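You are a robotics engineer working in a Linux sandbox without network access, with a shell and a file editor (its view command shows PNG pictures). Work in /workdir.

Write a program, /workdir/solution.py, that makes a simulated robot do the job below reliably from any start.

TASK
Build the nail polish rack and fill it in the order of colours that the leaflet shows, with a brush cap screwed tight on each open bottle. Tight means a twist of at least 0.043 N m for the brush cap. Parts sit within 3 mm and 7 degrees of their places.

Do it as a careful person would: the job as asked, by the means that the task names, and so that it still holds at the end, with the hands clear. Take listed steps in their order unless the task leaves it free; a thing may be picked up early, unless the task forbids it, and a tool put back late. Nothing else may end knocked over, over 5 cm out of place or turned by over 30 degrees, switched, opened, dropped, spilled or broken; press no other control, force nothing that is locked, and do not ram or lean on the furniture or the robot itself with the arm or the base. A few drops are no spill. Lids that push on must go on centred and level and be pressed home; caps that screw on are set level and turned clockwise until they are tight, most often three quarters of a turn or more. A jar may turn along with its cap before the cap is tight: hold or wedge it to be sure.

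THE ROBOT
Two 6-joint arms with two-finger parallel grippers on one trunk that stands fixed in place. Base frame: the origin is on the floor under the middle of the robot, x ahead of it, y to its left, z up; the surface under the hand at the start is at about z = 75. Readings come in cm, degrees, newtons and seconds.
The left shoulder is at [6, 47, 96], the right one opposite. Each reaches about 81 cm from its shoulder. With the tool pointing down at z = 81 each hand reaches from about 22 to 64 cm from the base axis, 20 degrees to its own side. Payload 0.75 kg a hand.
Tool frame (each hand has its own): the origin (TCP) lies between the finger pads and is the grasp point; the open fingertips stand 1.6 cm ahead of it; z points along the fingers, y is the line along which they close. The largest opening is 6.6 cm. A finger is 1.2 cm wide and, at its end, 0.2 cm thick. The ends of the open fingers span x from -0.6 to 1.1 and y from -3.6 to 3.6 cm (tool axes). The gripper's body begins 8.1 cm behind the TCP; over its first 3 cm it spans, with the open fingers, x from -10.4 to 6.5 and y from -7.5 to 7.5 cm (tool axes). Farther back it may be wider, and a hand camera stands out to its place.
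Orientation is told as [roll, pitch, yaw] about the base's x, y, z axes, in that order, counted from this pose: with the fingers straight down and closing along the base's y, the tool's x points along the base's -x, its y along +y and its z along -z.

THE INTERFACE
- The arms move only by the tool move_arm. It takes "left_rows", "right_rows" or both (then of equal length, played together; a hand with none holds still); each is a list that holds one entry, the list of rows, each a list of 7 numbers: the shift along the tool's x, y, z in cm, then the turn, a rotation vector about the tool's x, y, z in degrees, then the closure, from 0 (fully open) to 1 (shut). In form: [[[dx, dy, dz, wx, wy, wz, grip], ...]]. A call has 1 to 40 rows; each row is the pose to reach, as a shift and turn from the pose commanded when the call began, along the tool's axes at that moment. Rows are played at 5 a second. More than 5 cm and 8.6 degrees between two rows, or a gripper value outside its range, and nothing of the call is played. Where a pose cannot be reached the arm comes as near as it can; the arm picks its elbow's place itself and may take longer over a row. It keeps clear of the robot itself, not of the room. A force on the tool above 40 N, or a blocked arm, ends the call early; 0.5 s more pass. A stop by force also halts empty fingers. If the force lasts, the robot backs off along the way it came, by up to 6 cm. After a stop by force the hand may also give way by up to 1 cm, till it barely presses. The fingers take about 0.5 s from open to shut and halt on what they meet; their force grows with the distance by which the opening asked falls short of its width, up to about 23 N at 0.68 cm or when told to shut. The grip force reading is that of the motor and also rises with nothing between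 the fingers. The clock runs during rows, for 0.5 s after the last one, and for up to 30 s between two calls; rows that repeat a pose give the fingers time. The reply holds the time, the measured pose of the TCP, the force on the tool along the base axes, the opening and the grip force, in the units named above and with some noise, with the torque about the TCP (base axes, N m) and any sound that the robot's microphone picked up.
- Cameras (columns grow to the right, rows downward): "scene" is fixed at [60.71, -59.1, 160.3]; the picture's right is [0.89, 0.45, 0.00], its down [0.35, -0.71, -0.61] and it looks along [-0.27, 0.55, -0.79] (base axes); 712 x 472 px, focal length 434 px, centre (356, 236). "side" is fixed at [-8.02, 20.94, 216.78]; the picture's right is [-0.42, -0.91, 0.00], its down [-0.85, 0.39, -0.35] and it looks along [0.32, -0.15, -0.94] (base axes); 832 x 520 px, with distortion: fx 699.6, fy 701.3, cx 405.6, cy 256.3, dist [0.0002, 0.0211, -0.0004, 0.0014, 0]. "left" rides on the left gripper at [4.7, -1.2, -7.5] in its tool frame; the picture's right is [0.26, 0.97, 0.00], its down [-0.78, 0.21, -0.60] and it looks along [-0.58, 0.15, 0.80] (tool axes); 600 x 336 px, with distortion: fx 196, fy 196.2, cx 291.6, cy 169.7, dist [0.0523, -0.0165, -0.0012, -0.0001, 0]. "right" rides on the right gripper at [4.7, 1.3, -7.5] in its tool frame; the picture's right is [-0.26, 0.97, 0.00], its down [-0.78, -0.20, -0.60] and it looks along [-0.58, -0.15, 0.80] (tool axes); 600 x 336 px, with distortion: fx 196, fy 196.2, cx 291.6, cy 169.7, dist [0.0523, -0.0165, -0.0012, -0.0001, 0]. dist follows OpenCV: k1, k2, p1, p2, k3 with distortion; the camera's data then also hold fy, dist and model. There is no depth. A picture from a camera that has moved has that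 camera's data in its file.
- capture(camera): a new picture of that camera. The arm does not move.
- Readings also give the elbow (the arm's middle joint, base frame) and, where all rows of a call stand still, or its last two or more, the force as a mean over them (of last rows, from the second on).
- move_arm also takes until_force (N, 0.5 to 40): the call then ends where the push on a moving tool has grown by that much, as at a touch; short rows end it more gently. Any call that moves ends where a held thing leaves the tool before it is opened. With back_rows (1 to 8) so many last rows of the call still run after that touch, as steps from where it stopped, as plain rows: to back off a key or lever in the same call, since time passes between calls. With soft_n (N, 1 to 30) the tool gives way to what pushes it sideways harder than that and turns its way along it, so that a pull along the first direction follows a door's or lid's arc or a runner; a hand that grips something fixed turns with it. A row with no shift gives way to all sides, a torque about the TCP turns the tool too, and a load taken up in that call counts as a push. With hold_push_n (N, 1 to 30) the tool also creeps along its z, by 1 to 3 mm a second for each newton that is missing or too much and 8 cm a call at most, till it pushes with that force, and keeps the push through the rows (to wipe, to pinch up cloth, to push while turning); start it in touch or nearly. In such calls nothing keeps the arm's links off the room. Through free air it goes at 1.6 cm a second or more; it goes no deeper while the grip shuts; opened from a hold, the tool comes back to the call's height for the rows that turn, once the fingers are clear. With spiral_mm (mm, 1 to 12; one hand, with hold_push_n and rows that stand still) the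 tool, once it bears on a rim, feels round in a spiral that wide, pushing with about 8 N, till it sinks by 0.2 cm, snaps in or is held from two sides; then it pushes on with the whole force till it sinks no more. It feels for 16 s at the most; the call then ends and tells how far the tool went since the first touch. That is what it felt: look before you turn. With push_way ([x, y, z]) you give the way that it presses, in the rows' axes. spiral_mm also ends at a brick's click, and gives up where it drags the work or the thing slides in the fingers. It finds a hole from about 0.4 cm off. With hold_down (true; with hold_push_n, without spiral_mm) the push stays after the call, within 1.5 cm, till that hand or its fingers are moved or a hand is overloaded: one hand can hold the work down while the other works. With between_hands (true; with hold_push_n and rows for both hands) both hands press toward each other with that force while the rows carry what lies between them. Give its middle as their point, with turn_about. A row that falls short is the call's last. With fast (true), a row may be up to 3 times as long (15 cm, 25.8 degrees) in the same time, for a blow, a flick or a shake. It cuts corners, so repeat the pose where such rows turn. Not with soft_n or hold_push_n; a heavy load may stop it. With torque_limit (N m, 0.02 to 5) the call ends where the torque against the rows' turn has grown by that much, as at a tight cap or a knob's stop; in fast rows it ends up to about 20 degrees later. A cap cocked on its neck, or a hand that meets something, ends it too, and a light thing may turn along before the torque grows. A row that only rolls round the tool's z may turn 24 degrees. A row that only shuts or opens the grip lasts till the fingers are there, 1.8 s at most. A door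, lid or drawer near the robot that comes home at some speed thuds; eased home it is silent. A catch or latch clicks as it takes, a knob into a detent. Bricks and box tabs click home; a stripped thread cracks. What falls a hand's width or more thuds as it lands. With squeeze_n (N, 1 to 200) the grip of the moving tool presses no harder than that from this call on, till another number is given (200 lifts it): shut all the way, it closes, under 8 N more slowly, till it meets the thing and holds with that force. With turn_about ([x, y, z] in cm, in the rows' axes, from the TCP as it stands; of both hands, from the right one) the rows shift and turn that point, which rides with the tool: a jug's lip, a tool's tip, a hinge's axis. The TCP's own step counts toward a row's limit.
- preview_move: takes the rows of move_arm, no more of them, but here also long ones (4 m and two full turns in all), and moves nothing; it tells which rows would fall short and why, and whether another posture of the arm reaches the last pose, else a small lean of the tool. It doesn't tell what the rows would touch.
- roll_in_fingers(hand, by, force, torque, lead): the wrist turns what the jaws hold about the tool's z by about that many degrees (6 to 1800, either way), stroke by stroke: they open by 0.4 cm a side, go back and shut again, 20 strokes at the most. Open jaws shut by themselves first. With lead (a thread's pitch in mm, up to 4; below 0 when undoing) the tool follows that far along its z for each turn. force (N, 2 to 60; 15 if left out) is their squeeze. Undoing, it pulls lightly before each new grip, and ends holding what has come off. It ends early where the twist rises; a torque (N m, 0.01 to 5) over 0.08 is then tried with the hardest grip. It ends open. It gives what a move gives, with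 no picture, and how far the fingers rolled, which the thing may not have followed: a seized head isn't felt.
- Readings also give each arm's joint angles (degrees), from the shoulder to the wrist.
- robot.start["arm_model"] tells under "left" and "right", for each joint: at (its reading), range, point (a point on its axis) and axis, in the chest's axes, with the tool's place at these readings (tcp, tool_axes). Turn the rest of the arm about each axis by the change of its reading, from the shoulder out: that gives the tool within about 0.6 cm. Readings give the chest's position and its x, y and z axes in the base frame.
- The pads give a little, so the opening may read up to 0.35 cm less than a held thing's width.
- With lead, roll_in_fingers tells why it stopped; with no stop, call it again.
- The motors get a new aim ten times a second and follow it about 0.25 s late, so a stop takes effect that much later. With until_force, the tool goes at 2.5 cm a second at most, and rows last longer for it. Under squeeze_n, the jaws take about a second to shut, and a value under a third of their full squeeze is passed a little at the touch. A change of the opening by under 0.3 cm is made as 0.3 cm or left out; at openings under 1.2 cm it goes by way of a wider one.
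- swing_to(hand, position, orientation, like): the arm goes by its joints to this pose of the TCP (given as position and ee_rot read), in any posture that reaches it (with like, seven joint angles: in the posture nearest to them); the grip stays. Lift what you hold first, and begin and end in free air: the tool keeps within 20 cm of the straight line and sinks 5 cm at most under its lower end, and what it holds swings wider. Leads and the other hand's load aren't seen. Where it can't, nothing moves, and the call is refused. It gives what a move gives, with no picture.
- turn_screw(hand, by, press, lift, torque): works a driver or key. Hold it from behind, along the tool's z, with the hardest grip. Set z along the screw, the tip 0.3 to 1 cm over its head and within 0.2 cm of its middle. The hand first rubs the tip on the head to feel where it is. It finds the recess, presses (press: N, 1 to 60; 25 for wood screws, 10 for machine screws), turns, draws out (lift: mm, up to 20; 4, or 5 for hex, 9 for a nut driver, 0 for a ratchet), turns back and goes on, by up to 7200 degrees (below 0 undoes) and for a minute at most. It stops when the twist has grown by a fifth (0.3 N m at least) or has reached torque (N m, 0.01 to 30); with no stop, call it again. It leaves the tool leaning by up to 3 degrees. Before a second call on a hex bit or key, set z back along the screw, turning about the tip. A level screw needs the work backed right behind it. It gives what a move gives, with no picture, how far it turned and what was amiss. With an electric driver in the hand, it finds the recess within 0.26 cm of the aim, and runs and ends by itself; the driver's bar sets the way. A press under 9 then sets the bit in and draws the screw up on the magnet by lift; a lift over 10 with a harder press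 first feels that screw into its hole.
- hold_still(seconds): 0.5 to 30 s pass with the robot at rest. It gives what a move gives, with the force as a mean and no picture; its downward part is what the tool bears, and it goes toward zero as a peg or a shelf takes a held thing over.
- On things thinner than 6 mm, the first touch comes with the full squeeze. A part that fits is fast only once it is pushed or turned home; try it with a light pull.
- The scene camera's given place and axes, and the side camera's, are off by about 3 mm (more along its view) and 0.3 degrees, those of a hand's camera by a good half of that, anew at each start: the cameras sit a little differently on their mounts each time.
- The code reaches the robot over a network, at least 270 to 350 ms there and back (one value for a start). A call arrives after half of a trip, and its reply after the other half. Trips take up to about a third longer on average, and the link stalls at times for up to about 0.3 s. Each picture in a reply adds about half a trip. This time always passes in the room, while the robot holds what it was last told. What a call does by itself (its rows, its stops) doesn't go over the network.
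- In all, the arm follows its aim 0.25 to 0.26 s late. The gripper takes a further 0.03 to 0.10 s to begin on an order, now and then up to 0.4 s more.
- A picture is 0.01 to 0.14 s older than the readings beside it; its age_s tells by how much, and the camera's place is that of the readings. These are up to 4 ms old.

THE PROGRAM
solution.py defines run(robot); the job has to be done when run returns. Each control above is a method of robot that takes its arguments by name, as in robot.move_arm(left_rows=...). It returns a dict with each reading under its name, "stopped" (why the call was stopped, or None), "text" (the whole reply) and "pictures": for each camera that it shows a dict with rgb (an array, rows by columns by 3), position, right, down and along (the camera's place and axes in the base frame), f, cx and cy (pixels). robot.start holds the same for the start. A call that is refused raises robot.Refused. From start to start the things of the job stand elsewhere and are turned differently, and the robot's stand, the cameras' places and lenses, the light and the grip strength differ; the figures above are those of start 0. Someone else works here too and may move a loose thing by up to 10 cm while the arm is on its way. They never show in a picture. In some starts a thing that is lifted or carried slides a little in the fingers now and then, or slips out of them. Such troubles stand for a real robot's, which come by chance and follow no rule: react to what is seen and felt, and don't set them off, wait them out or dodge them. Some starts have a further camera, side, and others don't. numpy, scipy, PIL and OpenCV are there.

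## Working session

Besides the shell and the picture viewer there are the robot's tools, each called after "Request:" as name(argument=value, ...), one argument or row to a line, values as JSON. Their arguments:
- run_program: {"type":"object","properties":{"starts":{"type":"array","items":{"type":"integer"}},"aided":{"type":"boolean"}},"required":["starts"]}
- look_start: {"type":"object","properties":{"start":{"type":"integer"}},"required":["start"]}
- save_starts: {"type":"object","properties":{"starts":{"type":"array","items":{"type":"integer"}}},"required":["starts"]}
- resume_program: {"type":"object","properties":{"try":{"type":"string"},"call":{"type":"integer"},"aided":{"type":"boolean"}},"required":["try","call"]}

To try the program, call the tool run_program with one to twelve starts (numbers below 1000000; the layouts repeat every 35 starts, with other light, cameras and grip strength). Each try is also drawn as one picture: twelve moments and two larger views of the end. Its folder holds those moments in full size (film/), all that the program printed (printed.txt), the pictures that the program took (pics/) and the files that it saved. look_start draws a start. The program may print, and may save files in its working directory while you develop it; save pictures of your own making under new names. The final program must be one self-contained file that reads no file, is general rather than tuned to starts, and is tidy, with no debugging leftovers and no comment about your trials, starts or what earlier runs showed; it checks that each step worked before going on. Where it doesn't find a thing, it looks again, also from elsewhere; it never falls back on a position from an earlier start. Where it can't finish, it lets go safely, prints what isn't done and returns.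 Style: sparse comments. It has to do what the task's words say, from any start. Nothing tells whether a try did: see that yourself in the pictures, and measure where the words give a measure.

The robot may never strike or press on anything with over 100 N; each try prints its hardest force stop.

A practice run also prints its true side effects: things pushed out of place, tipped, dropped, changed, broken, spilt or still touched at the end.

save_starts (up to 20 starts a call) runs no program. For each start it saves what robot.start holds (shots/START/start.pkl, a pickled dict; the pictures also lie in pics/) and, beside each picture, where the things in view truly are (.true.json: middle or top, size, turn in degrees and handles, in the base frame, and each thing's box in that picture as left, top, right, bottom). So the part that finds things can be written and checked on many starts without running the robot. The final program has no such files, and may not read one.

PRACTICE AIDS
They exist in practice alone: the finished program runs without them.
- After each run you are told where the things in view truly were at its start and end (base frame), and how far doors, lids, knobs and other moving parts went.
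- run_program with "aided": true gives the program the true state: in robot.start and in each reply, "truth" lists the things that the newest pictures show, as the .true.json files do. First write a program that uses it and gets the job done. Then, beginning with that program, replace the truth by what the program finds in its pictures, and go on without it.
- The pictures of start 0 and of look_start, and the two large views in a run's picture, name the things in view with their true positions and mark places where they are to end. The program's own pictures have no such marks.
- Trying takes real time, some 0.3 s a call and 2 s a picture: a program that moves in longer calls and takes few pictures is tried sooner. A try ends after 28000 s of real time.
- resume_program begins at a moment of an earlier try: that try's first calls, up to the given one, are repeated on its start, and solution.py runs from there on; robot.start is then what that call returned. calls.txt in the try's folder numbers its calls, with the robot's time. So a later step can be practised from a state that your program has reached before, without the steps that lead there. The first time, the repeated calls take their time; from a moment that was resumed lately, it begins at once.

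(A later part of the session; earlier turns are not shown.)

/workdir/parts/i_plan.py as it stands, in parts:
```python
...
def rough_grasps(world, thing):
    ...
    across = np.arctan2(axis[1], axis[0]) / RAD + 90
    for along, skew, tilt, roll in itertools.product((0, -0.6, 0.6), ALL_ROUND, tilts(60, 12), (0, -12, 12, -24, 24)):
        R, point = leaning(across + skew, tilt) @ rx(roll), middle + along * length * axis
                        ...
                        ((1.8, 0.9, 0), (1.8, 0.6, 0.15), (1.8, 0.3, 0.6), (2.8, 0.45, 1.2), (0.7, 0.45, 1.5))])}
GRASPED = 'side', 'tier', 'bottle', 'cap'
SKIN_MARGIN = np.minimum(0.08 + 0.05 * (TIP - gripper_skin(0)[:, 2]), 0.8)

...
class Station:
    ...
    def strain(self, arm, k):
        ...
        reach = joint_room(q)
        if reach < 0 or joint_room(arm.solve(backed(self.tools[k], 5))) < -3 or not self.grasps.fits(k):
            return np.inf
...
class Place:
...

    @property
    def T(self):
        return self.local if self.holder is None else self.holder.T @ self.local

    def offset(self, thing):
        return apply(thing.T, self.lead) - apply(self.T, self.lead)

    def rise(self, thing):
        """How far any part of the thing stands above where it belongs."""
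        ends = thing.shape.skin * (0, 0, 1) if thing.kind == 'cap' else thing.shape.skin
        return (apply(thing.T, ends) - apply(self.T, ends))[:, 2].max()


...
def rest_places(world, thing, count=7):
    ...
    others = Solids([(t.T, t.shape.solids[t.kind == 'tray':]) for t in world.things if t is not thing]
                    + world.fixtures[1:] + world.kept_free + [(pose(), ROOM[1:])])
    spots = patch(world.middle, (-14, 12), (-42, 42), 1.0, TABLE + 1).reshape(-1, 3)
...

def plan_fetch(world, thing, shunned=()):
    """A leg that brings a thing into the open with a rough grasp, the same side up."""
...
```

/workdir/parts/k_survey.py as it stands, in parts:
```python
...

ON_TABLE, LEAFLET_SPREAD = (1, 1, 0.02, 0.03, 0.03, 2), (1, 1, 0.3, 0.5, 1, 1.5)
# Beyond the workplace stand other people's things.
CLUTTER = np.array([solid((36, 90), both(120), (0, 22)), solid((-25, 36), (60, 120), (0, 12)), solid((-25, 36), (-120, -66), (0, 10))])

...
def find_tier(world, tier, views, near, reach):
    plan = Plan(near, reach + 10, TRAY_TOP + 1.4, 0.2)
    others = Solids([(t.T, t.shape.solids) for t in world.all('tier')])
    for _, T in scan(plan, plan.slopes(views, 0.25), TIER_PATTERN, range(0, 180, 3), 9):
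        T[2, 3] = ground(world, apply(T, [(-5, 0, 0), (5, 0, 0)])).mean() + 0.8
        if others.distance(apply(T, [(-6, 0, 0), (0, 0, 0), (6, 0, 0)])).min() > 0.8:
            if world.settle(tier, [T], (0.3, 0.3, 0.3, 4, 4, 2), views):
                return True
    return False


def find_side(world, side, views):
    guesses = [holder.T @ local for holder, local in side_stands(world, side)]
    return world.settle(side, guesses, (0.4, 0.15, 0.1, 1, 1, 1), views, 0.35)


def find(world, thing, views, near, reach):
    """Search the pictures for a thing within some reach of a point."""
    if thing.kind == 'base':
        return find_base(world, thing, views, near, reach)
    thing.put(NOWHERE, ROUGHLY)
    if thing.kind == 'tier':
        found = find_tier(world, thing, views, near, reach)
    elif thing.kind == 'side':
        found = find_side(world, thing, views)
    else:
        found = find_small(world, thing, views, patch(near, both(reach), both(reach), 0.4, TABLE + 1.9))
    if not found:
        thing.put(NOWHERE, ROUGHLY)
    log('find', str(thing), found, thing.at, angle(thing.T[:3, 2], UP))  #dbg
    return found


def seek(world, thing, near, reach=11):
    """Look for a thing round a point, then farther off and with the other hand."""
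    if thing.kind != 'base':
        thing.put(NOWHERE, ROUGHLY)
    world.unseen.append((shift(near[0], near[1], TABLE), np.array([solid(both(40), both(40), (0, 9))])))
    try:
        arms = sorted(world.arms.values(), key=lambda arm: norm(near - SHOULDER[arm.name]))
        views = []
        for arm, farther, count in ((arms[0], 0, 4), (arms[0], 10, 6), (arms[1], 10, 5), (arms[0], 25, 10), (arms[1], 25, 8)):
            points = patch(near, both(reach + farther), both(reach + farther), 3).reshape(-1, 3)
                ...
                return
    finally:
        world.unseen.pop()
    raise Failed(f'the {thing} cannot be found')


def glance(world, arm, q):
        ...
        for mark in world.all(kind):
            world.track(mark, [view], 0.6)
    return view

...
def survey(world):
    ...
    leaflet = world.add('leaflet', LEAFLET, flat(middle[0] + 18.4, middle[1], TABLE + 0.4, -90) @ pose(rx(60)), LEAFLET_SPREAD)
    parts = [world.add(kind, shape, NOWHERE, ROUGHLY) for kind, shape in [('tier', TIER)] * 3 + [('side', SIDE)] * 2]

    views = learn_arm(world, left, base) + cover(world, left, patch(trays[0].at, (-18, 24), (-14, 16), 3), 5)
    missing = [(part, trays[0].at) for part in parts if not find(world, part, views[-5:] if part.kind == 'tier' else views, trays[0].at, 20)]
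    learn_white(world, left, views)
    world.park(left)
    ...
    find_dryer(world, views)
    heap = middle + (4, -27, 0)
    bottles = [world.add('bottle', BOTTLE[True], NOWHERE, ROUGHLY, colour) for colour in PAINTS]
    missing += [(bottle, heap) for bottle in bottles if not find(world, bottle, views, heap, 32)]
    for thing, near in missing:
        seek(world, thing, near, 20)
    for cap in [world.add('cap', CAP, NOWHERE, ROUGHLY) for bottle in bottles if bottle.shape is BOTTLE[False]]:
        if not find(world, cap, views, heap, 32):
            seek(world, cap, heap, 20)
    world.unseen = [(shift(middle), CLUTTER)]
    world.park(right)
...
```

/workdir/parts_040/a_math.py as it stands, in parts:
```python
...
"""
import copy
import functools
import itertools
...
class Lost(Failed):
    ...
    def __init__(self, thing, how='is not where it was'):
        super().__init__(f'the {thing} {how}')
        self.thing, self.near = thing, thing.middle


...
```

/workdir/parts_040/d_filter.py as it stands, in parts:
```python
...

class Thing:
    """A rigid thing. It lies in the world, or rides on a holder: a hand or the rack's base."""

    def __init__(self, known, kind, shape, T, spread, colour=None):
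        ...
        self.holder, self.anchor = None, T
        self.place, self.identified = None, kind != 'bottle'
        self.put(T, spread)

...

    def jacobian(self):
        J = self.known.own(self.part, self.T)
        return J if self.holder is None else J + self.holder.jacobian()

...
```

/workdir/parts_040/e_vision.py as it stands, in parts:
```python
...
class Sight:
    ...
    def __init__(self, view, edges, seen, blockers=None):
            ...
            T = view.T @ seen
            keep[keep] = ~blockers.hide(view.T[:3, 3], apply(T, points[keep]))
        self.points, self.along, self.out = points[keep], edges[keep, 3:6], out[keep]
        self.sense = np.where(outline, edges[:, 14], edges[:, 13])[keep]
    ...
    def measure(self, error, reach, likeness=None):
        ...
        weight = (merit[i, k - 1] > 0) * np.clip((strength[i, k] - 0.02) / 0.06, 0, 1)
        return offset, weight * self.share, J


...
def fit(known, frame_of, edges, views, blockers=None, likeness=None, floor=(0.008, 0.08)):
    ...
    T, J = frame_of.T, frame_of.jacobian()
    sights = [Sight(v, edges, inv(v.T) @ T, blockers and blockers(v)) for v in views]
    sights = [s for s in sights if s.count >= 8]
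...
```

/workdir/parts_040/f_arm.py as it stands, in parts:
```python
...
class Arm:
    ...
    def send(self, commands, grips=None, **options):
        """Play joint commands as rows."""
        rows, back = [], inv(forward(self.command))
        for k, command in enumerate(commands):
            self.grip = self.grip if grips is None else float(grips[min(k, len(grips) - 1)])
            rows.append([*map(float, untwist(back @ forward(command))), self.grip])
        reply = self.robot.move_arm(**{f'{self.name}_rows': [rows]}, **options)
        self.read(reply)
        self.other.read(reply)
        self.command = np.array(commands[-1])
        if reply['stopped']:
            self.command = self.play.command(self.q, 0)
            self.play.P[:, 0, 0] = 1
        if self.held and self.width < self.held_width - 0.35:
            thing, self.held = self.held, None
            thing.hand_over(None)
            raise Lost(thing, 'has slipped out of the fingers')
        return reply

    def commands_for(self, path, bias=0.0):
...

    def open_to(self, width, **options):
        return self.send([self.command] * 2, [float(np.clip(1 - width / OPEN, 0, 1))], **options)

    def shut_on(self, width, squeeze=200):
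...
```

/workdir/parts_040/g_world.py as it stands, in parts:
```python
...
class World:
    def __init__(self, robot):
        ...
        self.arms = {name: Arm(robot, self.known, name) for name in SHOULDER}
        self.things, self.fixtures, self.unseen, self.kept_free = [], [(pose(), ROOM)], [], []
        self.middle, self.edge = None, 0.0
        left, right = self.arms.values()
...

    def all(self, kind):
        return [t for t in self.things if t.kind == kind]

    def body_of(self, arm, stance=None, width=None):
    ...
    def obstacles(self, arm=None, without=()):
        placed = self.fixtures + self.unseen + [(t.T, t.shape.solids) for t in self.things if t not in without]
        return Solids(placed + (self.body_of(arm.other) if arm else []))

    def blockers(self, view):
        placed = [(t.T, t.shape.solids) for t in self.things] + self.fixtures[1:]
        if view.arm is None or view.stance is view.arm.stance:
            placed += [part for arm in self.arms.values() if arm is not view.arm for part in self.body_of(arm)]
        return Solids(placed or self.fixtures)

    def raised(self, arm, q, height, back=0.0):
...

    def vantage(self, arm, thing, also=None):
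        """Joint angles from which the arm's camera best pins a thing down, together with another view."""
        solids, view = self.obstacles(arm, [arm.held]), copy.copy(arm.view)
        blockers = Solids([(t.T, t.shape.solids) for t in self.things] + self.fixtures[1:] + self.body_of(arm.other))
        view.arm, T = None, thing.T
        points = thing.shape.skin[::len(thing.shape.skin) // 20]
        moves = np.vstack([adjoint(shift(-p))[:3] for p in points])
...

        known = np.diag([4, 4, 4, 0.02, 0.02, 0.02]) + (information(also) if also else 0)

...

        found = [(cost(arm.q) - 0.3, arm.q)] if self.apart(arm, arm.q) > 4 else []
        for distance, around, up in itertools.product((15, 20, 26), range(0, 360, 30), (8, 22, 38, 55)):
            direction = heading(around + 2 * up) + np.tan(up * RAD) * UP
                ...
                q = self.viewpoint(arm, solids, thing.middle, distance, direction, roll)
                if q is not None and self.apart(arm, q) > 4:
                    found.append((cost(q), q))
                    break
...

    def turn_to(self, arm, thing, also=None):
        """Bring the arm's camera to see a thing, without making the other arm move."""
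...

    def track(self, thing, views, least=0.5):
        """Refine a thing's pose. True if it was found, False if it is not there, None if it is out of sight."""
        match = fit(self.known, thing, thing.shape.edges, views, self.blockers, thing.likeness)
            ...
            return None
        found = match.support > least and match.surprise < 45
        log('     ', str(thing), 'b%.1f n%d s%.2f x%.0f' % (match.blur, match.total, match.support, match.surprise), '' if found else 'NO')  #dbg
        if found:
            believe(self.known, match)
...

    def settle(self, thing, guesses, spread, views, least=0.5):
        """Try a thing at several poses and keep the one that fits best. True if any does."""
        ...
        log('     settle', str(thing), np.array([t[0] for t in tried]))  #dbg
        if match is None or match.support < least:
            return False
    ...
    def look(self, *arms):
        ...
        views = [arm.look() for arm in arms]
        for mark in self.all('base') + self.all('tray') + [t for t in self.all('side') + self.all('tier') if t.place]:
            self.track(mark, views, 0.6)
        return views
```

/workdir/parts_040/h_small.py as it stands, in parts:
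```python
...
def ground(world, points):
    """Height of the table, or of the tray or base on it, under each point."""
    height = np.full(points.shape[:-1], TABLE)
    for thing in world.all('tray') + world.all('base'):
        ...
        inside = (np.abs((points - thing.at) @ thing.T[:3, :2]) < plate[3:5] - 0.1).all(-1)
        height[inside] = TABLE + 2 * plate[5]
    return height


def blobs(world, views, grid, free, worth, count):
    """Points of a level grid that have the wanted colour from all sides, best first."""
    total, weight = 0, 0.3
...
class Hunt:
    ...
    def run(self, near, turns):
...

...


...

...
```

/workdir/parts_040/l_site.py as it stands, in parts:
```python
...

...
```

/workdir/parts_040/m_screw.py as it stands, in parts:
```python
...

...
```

View /workdir/v/a.png

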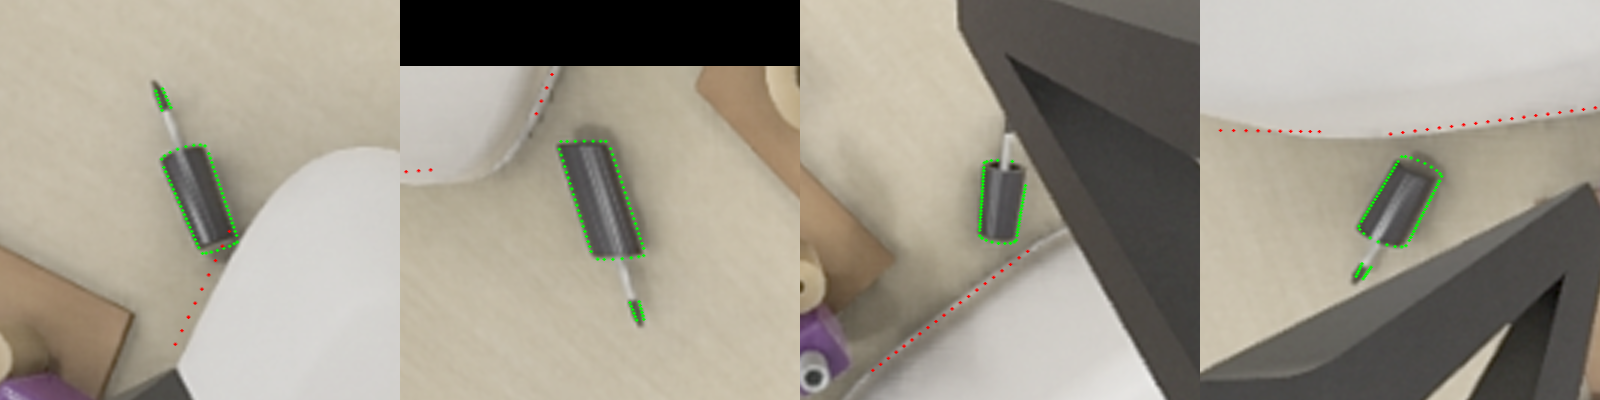

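```bash
cd /workdir && python3 - <<'EOF'
def sub(p,*pairs):
    p='parts/'+p; s=open(p).read()
    for a,b in pairs:
        assert s.count(a)==1,(p,a,s.count(a))
        s=s.replace(a,b)
    open(p,'w').write(s)

sub('a_math.py',("        self.thing, self.near = thing, thing.middle\n","        self.thing = thing\n"))

sub('d_filter.py',
('''class Thing:
    """A rigid thing. It lies in the world, or rides on a holder: a hand or the rack's base."""
''','''NOWHERE, ROUGHLY = shift(0, 0, -100), (0.2, 0.2, 0.2, 7, 7, 7)


class Thing:
    """A rigid thing. It lies in the world, or rides on a holder: a hand or another thing."""
'''),
('''        self.place, self.identified = None, kind != 'bottle'
''','''        self.place, self.last_seen, self.identified = None, None, kind != 'bottle'
        self.least_support = {'tier': 0.68, 'side': 0.4}.get(kind, 0.5)
'''),
('''    def jacobian(self):
        J = self.known.own(self.part, self.T)
''','''    @property
    def missing(self):
        return self.at[2] < 0

    def vanish(self):
        if not self.missing:
            self.last_seen = self.middle
        self.put(NOWHERE, ROUGHLY)

    def jacobian(self):
        J = self.known.own(self.part, self.T)
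'''))
open('parts/d_filter.py','a').write('''

class Scenery(Solids):
    """Solids that hide what is behind them. Against the dark ones, the outline of a dark thing is lost too."""

    def __init__(self, placed, dark):
        super().__init__(placed)
        self.dark = Solids(dark)

    def spoil(self, eye, points, dark):
        lost = self.hide(eye, points)
        if dark.any():
            ray = points[dark] - eye
            to_table = (eye[2] - TABLE) / np.maximum(-ray[:, 2:], 1e-3)
            lost[dark] |= self.dark.hide(eye, eye + ray * np.minimum(to_table, 6))
        return lost
''')

sub('e_vision.py',
('''            keep[keep] = ~blockers.hide(view.T[:3, 3], apply(T, points[keep]))
''','''            keep[keep] = ~blockers.spoil(view.T[:3, 3], apply(T, points[keep]), edges[keep, 14] == DARKER)
'''),
('''        return offset, weight * self.share, J
''','''        close_up = np.maximum(np.linalg.norm(J[:, :3], axis=1) / 20, 1)
        return offset / close_up, weight * self.share, J / close_up[:, None]
'''),
("blockers and blockers(v))","blockers and blockers(v, frame_of))"))

sub('f_arm.py',
('''        rows, back = [], inv(forward(self.command))
        for k, command in enumerate(commands):
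            self.grip = self.grip if grips is None else float(grips[min(k, len(grips) - 1)])
            rows.append([*map(float, untwist(back @ forward(command))), self.grip])
        reply = self.robot.move_arm(**{f'{self.name}_rows': [rows]}, **options)
        self.read(reply)
        self.other.read(reply)
        self.command = np.array(commands[-1])
        if reply['stopped']:
            self.command = self.play.command(self.q, 0)
            self.play.P[:, 0, 0] = 1
        if self.held and self.width < self.held_width - 0.35:
            thing, self.held = self.held, None
            thing.hand_over(None)
            raise Lost(thing, 'has slipped out of the fingers')
        return reply
''','''        back, grips = inv(forward(self.command)), np.clip([self.grip] if grips is None else grips, 0, 1)
        reply = self.move([[*untwist(back @ forward(command)), grips[min(k, len(grips) - 1)]]
                           for k, command in enumerate(commands)], **options)
        self.command = np.array(commands[-1])
        if reply['stopped']:
            self.command = self.play.command(self.q, 0)
            self.play.P[:, 0, 0] = 1
            if self.held:
                self.move([[0] * 6 + [self.grip]] * 4)
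        if self.held and self.width < self.held_width - min(0.35, 0.6 * self.held_width):
            thing, self.held = self.held, None
            thing.vanish()
            raise Lost(thing, 'has slipped out of the fingers')
        return reply

    def move(self, rows, **options):
        rows = np.array(rows, float).tolist()
        try:
            reply = self.robot.move_arm(**{f'{self.name}_rows': [rows]}, **options)
        except self.robot.Refused as refusal:
            raise Failed(f'a move was refused: {refusal}') from refusal
        self.grip = rows[-1][6]
        self.other.read(reply)
        return self.read(reply)
'''),
("[float(np.clip(1 - width / OPEN, 0, 1))], **options)","[1 - width / OPEN], **options)"),
('''    def open_to(self, width, **options):
        return self.send([self.command] * 2, [1 - width / OPEN], **options)
''','''    def open_to(self, width):
        self.send([self.command] * 2, [1 - width / OPEN], squeeze_n=200)
'''))

sub('g_world.py',
('''    def blockers(self, view):
        placed = [(t.T, t.shape.solids) for t in self.things] + self.fixtures[1:]
        if view.arm is None or view.stance is view.arm.stance:
            placed += [part for arm in self.arms.values() if arm is not view.arm for part in self.body_of(arm)]
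        return Solids(placed or self.fixtures)
''','''    def scenery(self, arms, thing):
        bodies = [part for arm in arms for part in self.body_of(arm)]
        caps = [(t.T, t.shape.solids[np.equal(t.shape.paints, 2)]) for t in self.things if t.shape.paints and t is not thing]
        platform = pose(), np.array([solid((-40, self.edge), both(61), (70, 83.2))])
        return Scenery([(t.T, t.shape.solids) for t in self.things] + bodies, bodies + caps + [platform])

    def blockers(self, view, thing=None):
        fresh = view.arm is None or view.stance is view.arm.stance
        return self.scenery([arm for arm in self.arms.values() if fresh and arm is not view.arm], thing)
'''),
("        self.things, self.fixtures, self.unseen, self.kept_free = [], [(pose(), ROOM)], [], []\n","        self.things, self.unseen, self.kept_free = [], [], []\n"),
("        placed = self.fixtures + self.unseen + [","        placed = [(pose(), ROOM)] + self.unseen + ["),
('''    def vantage(self, arm, thing, also=None):
        """Joint angles from which the arm's camera best pins a thing down, together with another view."""
''','''    def vantage(self, arm, thing, also=()):
        """Joint angles from which the arm's camera best pins a thing down, together with other views."""
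'''),
('''        blockers = Solids([(t.T, t.shape.solids) for t in self.things] + self.fixtures[1:] + self.body_of(arm.other))
        view.arm, T = None, thing.T
''','''        blockers, view.arm, T = self.scenery([arm.other], thing), None, thing.T
'''),
("(information(also) if also else 0)","sum(information(other) for other in also)"),
('''        found = [(cost(arm.q) - 0.3, arm.q)] if self.apart(arm, arm.q) > 4 else []
''','''        def is_new(q):
            return all(other.arm is not arm or norm((arm.pose_of(q) @ arm.eye - other.T)[:3, 3]) > 9 for other in also)

        found = [(cost(arm.q) - 0.3, arm.q)] if self.apart(arm, arm.q) > 4 and is_new(arm.q) else []
'''),
("                if q is not None and self.apart(arm, q) > 4:\n","                if q is not None and self.apart(arm, q) > 4 and is_new(q):\n"),
("    def turn_to(self, arm, thing, also=None):","    def turn_to(self, arm, thing, also=()):"),
('''    def track(self, thing, views, least=0.5):
''','''    def track(self, thing, views, margin=0.0):
'''),
("        found = match.support > least and match.surprise < 45\n","        found = bool(match.support > thing.least_support + margin and match.surprise < 45)\n"),
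("'' if found else 'NO')  #dbg","'' if found else 'NO')  #dbg\n        snap(self, thing, match, found)  #dbg"),
('''        for mark in self.all('base') + self.all('tray') + [t for t in self.all('side') + self.all('tier') if t.place]:
            self.track(mark, views, 0.6)
''','''        for mark in self.all('base') + self.all('tray') + [t for t in self.all('side') + self.all('tier') if t.place]:
            self.track(mark, views, max(0.6 - mark.least_support, 0))
'''),
("    def settle(self, thing, guesses, spread, views, least=0.5):","    def settle(self, thing, guesses, spread, views, least=None):"),
("        if match is None or match.support < least:","        if match is None or match.support < (least or thing.least_support):"))

sub('h_small.py',
("NOWHERE, ROUGHLY = shift(0, 0, -100), (0.2, 0.2, 0.2, 7, 7, 7)\n",""),
('''    """Height of the table, or of the tray or base on it, under each point."""
''','''    """Height of the table, or of a tray, the base or a seated tier, under each point."""
'''),
('''        height[inside] = TABLE + 2 * plate[5]
''','''        height[inside] = TABLE + 2 * plate[5]
    for tier in world.all('tier'):
        if tier.place:
            inside = (np.abs((points - tier.at) @ tier.T[:3, :2]) < TIER.solids[0, 3:5]).all(-1)
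            height[inside & (points[..., 2] > tier.at[2])] = tier.at[2] + TIER.solids[0, 5]
'''),
("        spots = patch(near, both(0.8), both(0.8), 0.4).reshape(-1, 3)\n","        spots = patch(near, both(0.8), both(0.8), 0.4, near[2]).reshape(-1, 3)\n"),
('''    views, worth, found, best = best_views(world, views, near), verdicts(thing.colour), [], (0,)
''','''    views, worth, found, best = best_views(world, views, near), verdicts(thing.colour), [], (0,)
    if not views:
        return best
'''),
('''def find_small(world, thing, views, grid):
    """Look all over a grid for a bottle or a cap. True if it was found."""
    thing.put(NOWHERE, ROUGHLY)
    is_cap, best = thing.kind == 'cap', (0,)
    grid = grid - (0.7 * UP if is_cap else 0)
    solids = Solids([(t.T, t.shape.solids[t.kind in ('tray', 'base'):]) for t in world.things])
    free = (solids.distance(grid.reshape(-1, 3)).reshape(grid.shape[:2]) > 0.4) & (grid[..., 0] > world.edge + 1.2 * is_cap - 0.5)
    stands = [world.all('tray')[1].T @ shift(p) for p in STANDS] * is_cap
    spots = [(T[:3, 3] + 1.7 * UP, T) for T in stands if solids.distance(T[None, :3, 3] + 1.7 * UP)[0] > 0.3]
    for near, stand in spots + [(p, None) for p in blobs(world, views, grid, free, verdicts(thing.colour)[2 if is_cap else 1], 5)]:
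''','''def stands_for(world, thing):
    """The poses in which a cap stands in the tray or in a bottle, or a bottle in a pocket."""
    if thing.kind == 'cap':
        necks = [b.T @ shift(0, 0, CAP_SEAT + 0.5) for b in world.all('bottle') if b.place and b.shape is BOTTLE[False]]
        return [world.all('tray')[1].T @ shift(p) for p in STANDS] + necks
    return [t.T @ shift(k * POCKET_PITCH, 0, 0.8 - POCKET_DEPTH) for t in world.all('tier') if t.place for k in (-1, 0, 1)]


def find_small(world, thing, views, near, reach):
    """Search for a bottle or a cap: in its stands, on the table and on the rack. True if it was found."""
    is_cap, best = thing.kind == 'cap', (0,)
    solids = Solids([(t.T, t.shape.solids[t.kind in ('tray', 'base'):]) for t in world.things])
    spots = [(T[:3, 3] + 1.7 * UP, T) for T in stands_for(world, thing) if solids.distance(T[None, :3, 3] + 1.7 * UP)[0] > 0.3]
    grids = [patch(near, both(reach), both(reach), 0.4, TABLE + (1.2 if is_cap else 1.9))]
    grids.append(patch(world.all('base')[0].at, both(13), both(13), 0.4, TABLE + 20))
    grids[1][..., 2] = ground(world, grids[1]) + (0.9 if is_cap else 1.4)
    for grid in grids:
        free = solids.distance(grid.reshape(-1, 3)).reshape(grid.shape[:2]) > 0.4
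        free &= (grid[..., 0] > world.edge + 1.2 * is_cap - 0.5) & (grid is grids[0] or grid[..., 2] > TABLE + 2.2)
        spots += [(p, None) for p in blobs(world, views, grid, free, verdicts(thing.colour)[2 if is_cap else 1], 5)]
    for near, stand in spots:
'''))

sub('i_plan.py',
("    for along, skew, tilt, roll in itertools.product((0, -0.6, 0.6), ALL_ROUND,","    alongs = (0, -0.6, 0.6) + (-1.6, -2.1) * (thing.kind == 'cap')\n    for along, skew, tilt, roll in itertools.product(alongs, ALL_ROUND,"),
("        if reach < 0 or joint_room","        if reach < -2 * self.grasps.rough or joint_room"),
("                    + world.fixtures[1:] + world.kept_free","                    + world.kept_free"),
('''    def offset(self, thing):
        return apply(thing.T, self.lead) - apply(self.T, self.lead)
''','''    def offset(self, thing, point=None):
        point = self.lead if point is None else point
        return apply(thing.T, point) - apply(self.T, point)
'''),
('''        return (apply(thing.T, ends) - apply(self.T, ends))[:, 2].max()
''','''        return self.offset(thing, ends)[:, 2].max()

    def holds(self, thing):
        ends = np.array([self.lead, thing.shape.solids[0, :3]]) if thing.kind == 'cap' else thing.shape.skin
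        return np.linalg.norm(self.offset(thing, ends)[:, :2], axis=1).max() < 0.9 and -1.2 < self.rise(thing) < self.slack + 0.2
'''),
('''def plan_fetch(''','''def ends_for_held(world, arm, places):
    """What it costs to let go at these places, with the thing as it now lies in the fingers."""
    grasps = Grasps(arm.held.shape, [(inv(arm.held.local), arm.width + 0.1, 0, False)])
    grasps.checked[0], solids = True, world.obstacles(without=[arm.held])
    ends = [Station(grasps, solids, goal=place) for place in places]
    return [Leg(end.cost(arm, 0), arm, 0, None, end) for end in ends]


def plan_fetch('''))

sub('k_survey.py',
('''    others = Solids([(t.T, t.shape.solids) for t in world.all('tier')])
''','''    others = Solids([(t.T, t.shape.solids) for t in world.all('tier')])
    if all(side.place for side in world.all('side')):
        seats = [world.all('base')[0].T @ tier_pose(row) for row in (-1, 0, 1)]
        if world.settle(tier, [T for T in seats if others.distance(T[None, :3, 3])[0] > 0], (0.4, 0.4, 0.6, 5, 4, 2), views):
            return True
'''),
('''    thing.put(NOWHERE, ROUGHLY)
    if thing.kind == 'tier':
''','''    thing.put(NOWHERE, ROUGHLY)
    if thing.kind == 'tier':
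'''),
("find_small(world, thing, views, patch(near, both(reach), both(reach), 0.4, TABLE + 1.9))","find_small(world, thing, views, near, reach)"),
('''def seek(world, thing, near, reach=11):
    """Look for a thing round a point, then farther off and with the other hand."""
    if thing.kind != 'base':
        thing.put(NOWHERE, ROUGHLY)
    world.unseen.append((shift(near[0], near[1], TABLE), np.array([solid(both(40), both(40), (0, 9))])))
    try:
        arms = sorted(world.arms.values(), key=lambda arm: norm(near - SHOULDER[arm.name]))
        views = []
''','''def seek(world, thing, reach=11):
    """Look for a thing round where it was last seen, then farther off and with the other hand. True if it was found."""
    if thing.kind != 'base':
        thing.vanish()
    near = thing.last_seen if thing.missing else thing.at
    world.unseen.append((shift(near[0], near[1], TABLE), np.array([solid(both(40), both(40), (0, 9))])))
    try:
        arms, views = world.nearest_first(near), []
'''),
('''                return
    finally:
        world.unseen.pop()
    raise Failed(f'the {thing} cannot be found')
''','''                return True
    finally:
        world.unseen.pop()
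    return False


def find_again(world, thing):
    """Take a better look at where a thing was; if it is not there, search for it."""
    if not thing.missing:
        arm, was, views = world.nearest_first(thing.at)[0], thing.T, []
        arm.open_to(OPEN)
        world.park(arm.other)
        for _ in range(2):
            if world.turn_to(arm, thing, views):
                views += world.look(arm)
        if views and confirm(world, thing, views, (0.6, 0.6, 0.4, 6, 6, 12)):
            if gap(was, thing.T)[0] < 0.4:
                thing.least_support = max(thing.least_support - 0.08, 0.3)
            if thing.place and not thing.place.holds(thing):
                thing.place = None
            return True
    thing.place = None
    return seek(world, thing)
'''),
("            world.track(mark, [view], 0.6)\n","            world.track(mark, [view], max(0.6 - mark.least_support, 0))\n"),
('''    parts = [world.add(kind, shape, NOWHERE, ROUGHLY) for kind, shape in [('tier', TIER)] * 3 + [('side', SIDE)] * 2]
''','''    parts = [world.expect(kind, shape, trays[0].at) for kind, shape in [('tier', TIER)] * 3 + [('side', SIDE)] * 2]
'''),
('''    missing = [(part, trays[0].at) for part in parts if not find(world, part, views[-5:] if part.kind == 'tier' else views, trays[0].at, 20)]
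''','''    for part in parts:
        find(world, part, views[-5:] if part.kind == 'tier' else views, trays[0].at, 20)
'''),
('''    heap = middle + (4, -27, 0)
    bottles = [world.add('bottle', BOTTLE[True], NOWHERE, ROUGHLY, colour) for colour in PAINTS]
    missing += [(bottle, heap) for bottle in bottles if not find(world, bottle, views, heap, 32)]
    for thing, near in missing:
        seek(world, thing, near, 20)
    for cap in [world.add('cap', CAP, NOWHERE, ROUGHLY) for bottle in bottles if bottle.shape is BOTTLE[False]]:
        if not find(world, cap, views, heap, 32):
            seek(world, cap, heap, 20)
''','''    heap = middle + HEAP
    bottles = [world.expect('bottle', BOTTLE[True], heap, colour) for colour in PAINTS]
    for bottle in bottles:
        find(world, bottle, views, heap, 32)
    for thing in parts + bottles:
        if thing.missing:
            seek(world, thing, 20)
    for cap in [world.expect('cap', CAP, heap) for bottle in bottles if bottle.shape is BOTTLE[False] and not bottle.missing]:
        if not find(world, cap, views, heap, 32):
            seek(world, cap, 20)
'''),
("ON_TABLE, LEAFLET_SPREAD = (1, 1, 0.02, 0.03, 0.03, 2), (1, 1, 0.3, 0.5, 1, 1.5)\n","ON_TABLE, LEAFLET_SPREAD = (1, 1, 0.02, 0.03, 0.03, 2), (1, 1, 0.3, 0.5, 1, 1.5)\nHEAP = np.array([4, -27, 0])\n"))

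sub('g_world.py',
('''    def all(self, kind):
        return [t for t in self.things if t.kind == kind]
''','''    def expect(self, kind, shape, near, colour=None):
        """Add a thing that is yet to be found."""
        thing = self.add(kind, shape, NOWHERE, ROUGHLY, colour)
        thing.last_seen = near
        return thing

    def all(self, kind):
        return [t for t in self.things if t.kind == kind]

    def nearest_first(self, point):
        return sorted(self.arms.values(), key=lambda arm: norm(point - SHOULDER[arm.name]))
'''))

sub('m_screw.py',
("        self.arm = min(world.arms.values(), key=lambda arm: norm(bottle.at - SHOULDER[arm.name]))\n","        self.arm = world.nearest_first(bottle.at)[0]\n"))
sub('l_site.py',
("    loose = [t for t in world.things if t.kind in GRASPED and t.place is None]\n","    loose = world.loose()\n"),
("    pinch(world, arm, base, grasp, STRIP, STRIP_OPENING)\n","    pinch(world, arm, base, grasp, STRIP, STRIP_OPENING)\n"))
sub('g_world.py',
('''    def nearest_first(''','''    def loose(self):
        return [t for t in self.things if t.kind in ('side', 'tier', 'bottle', 'cap') and not t.place and not t.missing]

    def nearest_first('''))
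sub('i_plan.py',("GRASPED = 'side', 'tier', 'bottle', 'cap'\n",""))
EOF
cat > parts/j_handle.py <<'EOF'


# ---------------------------------------------------------------- taking things and putting them down

PECKS = 0.15 * np.array([(0, 0), (0, 0), (1, 0), (-1, 0), (0, 1), (0, -1)])


def confirm(world, thing, views, spread):
    """Look for a thing where it should be, then around there. Answers as World.track does."""
    found = world.track(thing, views)
    if found is False:
        before = world.known.P.copy()
        thing.doubt(spread)
        found = bool(world.track(thing, views, 0.08))
        if not found:
            world.known.P[:] = before
    return found


def check_on(world, thing, views, spread=(0.6, 0.6, 0.2, 3, 3, 12)):
    if confirm(world, thing, views, spread) is False:
        raise Lost(thing)


def descend(world, arm, thing, grasp, width, opening):
    """Go down by sight till the thing is between the fingers. Gives the tool's miss in its own axes."""
    def tool(height):
        return backed(thing.T @ grasp, height)

    world.park(arm.other)
    arm.open_to(opening)
    world.go(arm, tool(5.5))
    was = thing.T
    for height, step in ((2.0, 0.8), (0, 0.5)):
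        thing.doubt((0.05, 0.05, 0.02, 0.3, 0.3, 1))
        check_on(world, thing, world.look(arm))
        if max(np.divide(gap(was @ grasp, thing.T @ grasp), (1.0, 12))) > 1:
            raise Lost(thing, 'has moved')
        if height and norm(arm.miss(tool(5.5))) > 0.5:
            arm.line(tool(5.0))
        if not height and opening - width < 1:
            arm.line(tool(1.2))
            arm.trim(tool(1.2), 0.07)
        arm.line(tool(height), step)
    arm.trim(tool(0), 0.14, tries=3)
    log('at grasp', arm.miss(tool(0)), state(arm))  #dbg
    return untwist(inv(arm.T) @ thing.T @ grasp)


def pinch(world, arm, thing, grasp, width, opening):
    miss = descend(world, arm, thing, grasp, width, opening)
    if norm(miss[:3]) > 0.6 or not arm.shut_on(width):
        log('missed', miss, width, arm.width)  #dbg
        arm.release(opening)
        arm.line(backed(arm.T, 5))
        thing.doubt((0.2, 0.2, 0.03, 0.1, 0.1, 2))
        raise Lost(thing, 'is not between the fingers')
    return miss


def take(world, thing, leg):
    arm, grasps, k = leg.arm, leg.start.grasps, leg.k
    miss = pinch(world, arm, thing, grasps.T[k], grasps.width[k], leg.start.opening(k)[1])
    thing.put(twist(miss * (1, 0, 1, 0, 1, 0)) @ inv(grasps.T[k]), (0.12, 0.03, 0.12, 1.2, 2.5, 4 if grasps.round[k] else 1.2), arm)
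    arm.held, thing.place = thing, None
    arm.line(shift(0, 0, 1.6) @ arm.T, 0.5)
    arm.line(backed(arm.T, 2.5))
    check_hold(world, arm, world.look(arm))
    log('in hand', untwist(thing.local @ grasps.T[k]), thing.spread_from(arm, (0, 0, 0)), arm.width)  #dbg


def fetch(world, thing, leg):
    """Move a thing into the open with a light, rough grasp. How it comes to lie there has to be seen."""
    arm, grasps, k = leg.arm, leg.start.grasps, leg.k
    opening = leg.start.opening(k)[1]
    descend(world, arm, thing, grasps.T[k], grasps.width[k], opening)
    arm.shut_on(grasps.width[k], 10)
    log('rough', grasps.width[k], arm.width)  #dbg
    thing.hand_over(arm)
    arm.held, arm.held_width = thing, 0.6 * (arm.width > 0.6)
    tool = leg.end.goal.T @ inv(thing.local)
    arm.line(backed(arm.T, 4), 0.5)
    world.go(arm, backed(tool, 3), 0.6)
    arm.line(shift(0, 0, 0.1) @ tool, 0.4)
    let_go(arm, None, min(max(opening, arm.width + 2), OPEN))
    if not seek(world, thing, 6):
        raise Lost(thing)


def check_hold(world, arm, views):
    """See how the hand holds its thing now."""
    arm.held.doubt((0.03, 0.005, 0.03, 0.1, 0.6, 0.1))
    return confirm(world, arm.held, views, (0.4, 0.02, 0.4, 1, 10, 1))


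def let_go(arm, holder, opening):
    thing, arm.held = arm.held, None
    thing.hand_over(holder)
    arm.release(opening)
    arm.line(backed(arm.T, 5), 0.6)
    thing.doubt((0.1, 0.1, 0.1, 1.5, 1.5, 1))


class Setter:
    """A hand that sets its thing into a place by sight and by touch, watched by the other hand where it is tight."""

    def __init__(self, world, leg):
        self.world, self.leg, self.place = world, leg, leg.end.goal
        self.arm, self.thing, self.eyes = leg.arm, leg.arm.held, [leg.arm]
        self.top, self.lead = max(self.place.mouths, default=0), self.place.lead

    def tool(self, height, aside=(0, 0)):
        return shift(aside[0], aside[1], height) @ self.place.T @ inv(self.thing.local)

    def offset(self):
        return self.place.offset(self.thing, self.lead)

    def call_other(self):
        called = self.world.turn_to(self.arm.other, self.thing, [eye.view for eye in self.eyes])
        self.eyes = [self.arm, self.arm.other] if called else [self.arm]
        return called

    def observe(self, needed=True):
        """Look at the thing and its place; where the thing does not show, look from elsewhere."""
        world, holder = self.world, self.place.holder
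        for last in (False, False, True):
            views = world.look(*self.eyes)
            if holder and holder.kind == 'base':
                check_on(world, holder, views, (0.6, 0.6, 0, 0, 0, 4))
            elif holder and holder.kind == 'bottle':
                world.track(holder, views)
            if check_hold(world, self.arm, views) or not (needed and self.place.mouths):
                return
            if last or not self.call_other():
                break
        raise Failed(f'the {self.thing} cannot be made out in the fingers')

    def check_room(self):
        """A thing that has slid in the fingers calls for another pose of the hand."""
        if max(np.divide(gap(inv(self.thing.local), self.leg.end.grasps.T[self.leg.k]), (0.5, 8))) > 1:
            self.leg = ends_for_held(self.world, self.arm, [self.place])[0]
            log('slid', self.leg.cost)  #dbg
            if self.leg.cost == np.inf:
                raise Failed(f'the {self.thing} has slid in the fingers')

    def press(self, to, aside, force, sway=0.0):
        before = self.offset()[2]
        self.arm.press(self.tool(to, aside), apply(self.thing.T, self.lead), force, sway, sway * self.place.twirl)
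        log('press', to, force, sway, self.offset(), state(self.arm))  #dbg
        return before - self.offset()[2]

    def enter(self, mouth, aside):
        """Lead the thing past one rim. True if it went in."""
        inside, self.lead = mouth - min(0.4, mouth / 2), self.place.lead + (self.top - mouth) * UP
        self.arm.line(self.tool(mouth + 0.3, aside), 0.4)
        if mouth < self.top:
            self.observe(False)
            log('brush', self.place.offset(self.thing), self.offset())  #dbg
            if norm(self.place.offset(self.thing)[:2]) > 0.6:
                return False
        self.arm.trim(self.tool(mouth + 0.3, aside), 0.08, apply(self.thing.local, self.lead), weights=(1, 1, 0.3))
        log('near', self.offset())  #dbg
        self.press(mouth - 0.5, aside, 0, self.place.sway)
        for force in (1.5, 2.5):
            if self.offset()[2] > inside:
                self.press(self.offset()[2] - 0.2, aside, force, 0.2)
        return self.offset()[2] < inside

    def sink(self):
        tight = bool(self.place.mouths)
        force = 1.0 * tight
        while self.offset()[2] > 0.05 and force < (6 if tight else 3):
            sway = 0.15 * (tight and force > 1 and self.offset()[2] > 0.2)
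            if self.press(max(self.offset()[2] - 0.4, -0.15), self.offset(), force, sway) < 0.1:
                force += 2
        self.arm.line(self.arm.T, free=False)

    def is_in(self):
        if self.place.mouths:
            return self.place.rise(self.thing) < self.place.slack and self.place.holds(self.thing)
        return self.offset()[2] < self.place.slack

    def run(self):
        world, arm, thing, place = self.world, self.arm, self.thing, self.place
        self.check_room()
        world.go(arm, self.tool(self.top + 3))
        self.observe(False)
        for attempt, aside in enumerate(PECKS[:4 if thing.kind == 'bottle' else None] @ place.T[:2, :2].T):
            self.check_room()
            arm.line(self.tool(self.top + 0.9), 0.5)
            if place.mouths and (len(self.eyes) == 1 and (thing.kind != 'bottle' or attempt) or attempt == 2):
                self.call_other()
            self.observe()
            log('hover', place.offset(thing), thing.spread_from(place.holder or arm, place.lead))  #dbg
            if all(self.enter(mouth, aside) for mouth in place.mouths):
                self.sink()
            thing.doubt((0.05, 0.01, 0.05, 0.5, 2, 0.5))
            self.observe()
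            log('sunk', place.offset(thing), gap(thing.T, place.T)[1], place.rise(thing))  #dbg
            if self.is_in():
                return self.finish()
            arm.line(self.tool(self.top + 0.5, self.offset()), 0.3)
        arm.line(self.tool(self.top + 3))
        raise Failed(f'the {thing} does not go in')

    def finish(self):
        thing, place = self.thing, self.place
        let_go(self.arm, place.holder, self.leg.end.opening(self.leg.k)[1])
        thing.place = place if place.final else None
        check_on(self.world, thing, self.world.look(*self.eyes), (0.6, 0.6, 0.3, 5, 5, 12))
        if place.final and not place.holds(thing):
            raise Lost(thing, 'does not sit right')
EOF
cat > parts/n_job.py <<'EOF'


# ---------------------------------------------------------------- the job

DOUBTFUL = 12


def straighten(cap):
    """A cap is round: roll its frame so that the grasps of a lying one lie level."""
    if cap.kind == 'cap' and abs(cap.T[2, 2]) < 0.8:
        cap.put(cap.T @ pose(rz(np.arctan2(-cap.T[2, 1], -cap.T[2, 0]) / RAD)), (0.15, 0.15, 0.1, 2, 2, 2))


class Job:
    def __init__(self, robot):
        self.world = World(robot)
        self.order, self.shunned, self.lost = {}, [], []

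    @property
    def base(self):
        return self.world.all('base')[0]

    def persist(self, step, *args, tries=6):
        """Do a step; after a mishap, free the hands, find what is lost and try again. Gives None if it cannot be done."""
        for _ in range(tries):
            try:
                self.recover()
                return step(*args)
            except Failed as trouble:
                print(f'Trouble: {trouble}.')
                log('TROUBLE', str(trouble), self.world.robot.n)  #dbg
                if isinstance(trouble, Lost) and trouble.thing not in self.lost:
                    self.lost.append(trouble.thing)
                checkpoint('trouble')  #dbg
        return None

    def recover(self):
        for arm in self.world.arms.values():
            self.empty(arm)
        while self.lost:
            find_again(self.world, self.lost[0])
            self.lost.pop(0)

    def empty(self, arm):
        """Set down what a hand holds at a free spot."""
        if arm.held:
            places = [p for group in rest_places(self.world, arm.held) for p in group if p.holder not in self.lost]
            leg = min(ends_for_held(self.world, arm, places), key=lambda leg: leg.cost, default=Leg())
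            if leg.cost == np.inf:
                raise Failed(f'there is no room to set the {arm.held} down')
            Setter(self.world, leg).run()

    def carry(self, thing, leg):
        log('LEG', str(thing), leg.arm.name, leg.cost, leg.total, 'ROUGH' * leg.start.grasps.rough, leg.end.goal.final, 'w', leg.start.grasps.width[leg.k], 'tilts', angle(leg.start.tools[leg.k][:3, 2], -UP), angle(leg.end.tools[leg.k][:3, 2], -UP), np.array([leg.start.opening(leg.k), leg.end.opening(leg.k)]).ravel(), thing.middle, angle(thing.T[:3, 2], UP))  #dbg
        self.shunned.append((leg.arm, leg.start.tools[leg.k]))
        if leg.start.grasps.rough:
            fetch(self.world, thing, leg)
        else:
            take(self.world, thing, leg)
            Setter(self.world, leg).run()
            self.shunned.clear()
        log('END', str(thing), leg.end.goal.offset(thing), gap(thing.T, leg.end.goal.T)[1], true_of(self.world, thing))  #dbg
        checkpoint('carried ' + str(thing))  #dbg

    def set_aside(self, things):
        """Move the first of these things that can be moved to a free spot."""
        for planner, thing in itertools.product((plan, plan_fetch), things):
            straighten(thing)
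            leg = planner(self.world, thing, shunned=self.shunned)
            if leg.arm:
                return self.carry(thing, leg)
        raise Failed(f'the {things[0]} cannot be taken')

    def neighbours(self, thing, point):
        far = {t: np.linalg.norm(apply(t.T, t.shape.skin) - point, axis=1).min() for t in self.world.loose()}
        return sorted((t for t in far if far[t] < 13 and t is not thing), key=far.get)

    def make_way(self, thing, places):
        """Move what keeps the hand from a thing or from its place; or else the thing itself, into the open."""
        near = self.neighbours(thing, thing.middle) + self.neighbours(thing, places[0].T[:3, 3])
        for ignoring in [[t] for t in near[:4]] + [near] * (len(near) > 1):
            if plan(self.world, thing, places, self.shunned, ignoring=ignoring).total < DOUBTFUL:
                return self.set_aside(ignoring)
        leg = plan_fetch(self.world, thing, self.shunned)
        if leg.arm:
            return self.carry(thing, leg)
        return self.set_aside(near + [thing])

    def fill(self, things, places):
        """The one of these things that sits at one of these places; if none does, one is put there."""
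        for attempt in range(9):
            for thing, place in itertools.product(things, places):
                if thing.place and thing.place.holder is place.holder and norm((thing.place.T - place.T)[:3, 3]) < 1:
                    return thing
                if not thing.place and place.holds(thing):
                    thing.hand_over(place.holder)
                    thing.place = place
                    return thing
            loose = [t for t in things if t in self.world.loose()]
            if not loose:
                raise Lost(next(t for t in things if not t.place), 'is missing')
            for thing in loose:
                straighten(thing)
            legs = {t: plan(self.world, t, places, self.shunned, True) for t in loose}
            if min(leg.total for leg in legs.values()) > EXTRA_LEG + 1.5:
                legs = {t: plan(self.world, t, places, self.shunned) for t in loose}
            thing = min(loose, key=lambda t: legs[t].total)
            if legs[thing].arm:
                self.carry(thing, legs[thing])
            else:
                self.make_way(loose[attempt % len(loose)], places)
        raise Failed(f'no way was found to put the {things[0]} in its place')

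    def place_base(self):
        """Drag the base to where both hands can work on it."""
        world, stuck = self.world, []
        for _ in range(10):
            site = choose_site(world, self.base, self.order, stuck)
            if site is None:
                break
            way, arm, grasp, blocking = site
            world.kept_free = [(T, BASE.solids + (0, 0, 0, 2, 2, 0, 0)) for T in way]
            if not blocking:
                drag(world, self.base, arm, grasp, way[-1])
                checkpoint('dragged')  #dbg
            elif any(planner(world, thing).arm for planner in (plan, plan_fetch) for thing in blocking):
                self.set_aside(blocking)
            else:
                stuck += blocking
        world.kept_free = []

    def set_sides(self):
        if not any(thing.holder is self.base for thing in self.world.things):
            self.place_base()
        slots = [side_places(self.base, x) for x in both(SLOT_X)]
        slots.sort(key=lambda places: -norm(places[0].T[:3, 3] - SHOULDER['left']))
        return [self.fill(self.world.all('side'), places) for places in slots]

    def set_tiers(self):
        """Front to back, as the fingers need the room behind each tier."""
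        return {row: self.fill(self.world.all('tier'), tier_places(self.base, row)) for row in (-1, 0, 1)}

    def set_bottle(self, bottle):
        row, column = self.order[bottle.colour]
        return self.fill([bottle], bottle_places(self.set_tiers()[row], row, column))

    def close(self, bottle):
        world = self.world
        self.set_bottle(bottle)
        if all(cap.place and cap.place.holder is not bottle for cap in world.all('cap')):
            world.expect('cap', CAP, world.middle + HEAP)
        cap = self.fill(world.all('cap'), cap_places(bottle))
        screw(world, cap, bottle)
        world.things.remove(cap)
        bottle.shape = BOTTLE[True]
        checkpoint('screwed')  #dbg

    def build(self):
        """The leaflet's steps: the sides, the tiers, the bottles from the back row to the front, the caps."""
        def rank(bottle):
            row, column = self.order[bottle.colour]
            pocket = apply(self.base.T, pocket_pose(row, column)[:3, 3])
            return -row, bottle.shape is BOTTLE[True], -norm(pocket - SHOULDER['right'])

        if not (self.persist(self.set_sides, tries=10) and self.persist(self.set_tiers, tries=10)):
            return
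        bottles = sorted(self.world.all('bottle'), key=rank)
        for bottle in bottles * 2:
            if not bottle.place:
                self.persist(self.set_bottle, bottle)
        for bottle in sorted(bottles, key=lambda b: self.order[b.colour][0]):
            if bottle.place and bottle.shape is BOTTLE[False]:
                self.persist(self.close, bottle)

    def inspect(self):
        """Look over the bottles in the rack once more."""
        world, bottles, views = self.world, [b for b in self.world.all('bottle') if b.place], []
        arm = world.nearest_first(self.base.at)[0]
        arm.open_to(OPEN)
        world.park(arm.other)
        for bottle in bottles[::3]:
            if world.turn_to(arm, bottle, views):
                views += world.look(arm)
        for bottle in bottles:
            bottle.doubt((0.05, 0.05, 0.1, 1, 1, 1))
            if confirm(world, bottle, views, (0.3, 0.3, 0.6, 8, 8, 8)) is False or not bottle.place.holds(bottle):
                self.lost.append(bottle)
        log('inspected', [str(t) for t in self.lost])  #dbg
        self.recover()

    def undone(self):
        if not self.order:
            return ['nothing has been built']
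        things = self.world.things
        return ([f'the {t} is not in its place' for t in things if t.kind in ('side', 'tier', 'bottle') and not t.place]
                + [f'the {t} has no tight cap' for t in things if t.shape is BOTTLE[False] and not t.missing])

    def withdraw(self):
        for arm in self.world.arms.values():
            self.world.park(arm)
        return True

    def lay_down(self):
        """The last resort: lower what is still held till it touches, and let go."""
        for arm in self.world.arms.values():
            if arm.held:
                hull = apply(arm.held.T, arm.held.shape.skin)
                arm.line(shift(0, 0, (ground(self.world, hull) - hull[:, 2]).max()) @ arm.T, 0.4, until_force=8)
                let_go(arm, None, min(arm.width + 1.5, OPEN))
        self.withdraw()

    def do(self):
        self.order = survey(self.world)
        checkpoint('surveyed')  #dbg
        for _ in range(3):
            self.build()
            self.persist(self.inspect, tries=2)
            if not self.undone():
                break
        self.persist(self.withdraw)


def run(robot):
    job = Job(robot)
    try:
        job.do()
    except Failed as trouble:
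        print(f'Stopped: {trouble}.')
    with contextlib.suppress(Failed):
        job.lay_down()
    print(f'Not done: {"; ".join(job.undone())}.' if job.undone() else 'The rack is built and filled, and all caps are tight.')
EOF
python3 - <<'EOF'
def sub(p,*pairs):
    s=open(p).read()
    for a,b in pairs:
        assert s.count(a)==1,(p,a,s.count(a))
        s=s.replace(a,b)
    open(p,'w').write(s)
sub('/workdir/parts/a_math.py',("import copy\n","import contextlib\nimport copy\n"))
sub('/workdir/parts/l_site.py',("def choose_site(world, base, order):","def choose_site(world, base, order, stuck):"),("    loose = world.loose()\n","    loose = [t for t in world.loose() if t not in stuck]\n"))
EOF
grep -n "fixtures\|GRASPED\|put(world" parts/*.py
```

```text
(no output)
```

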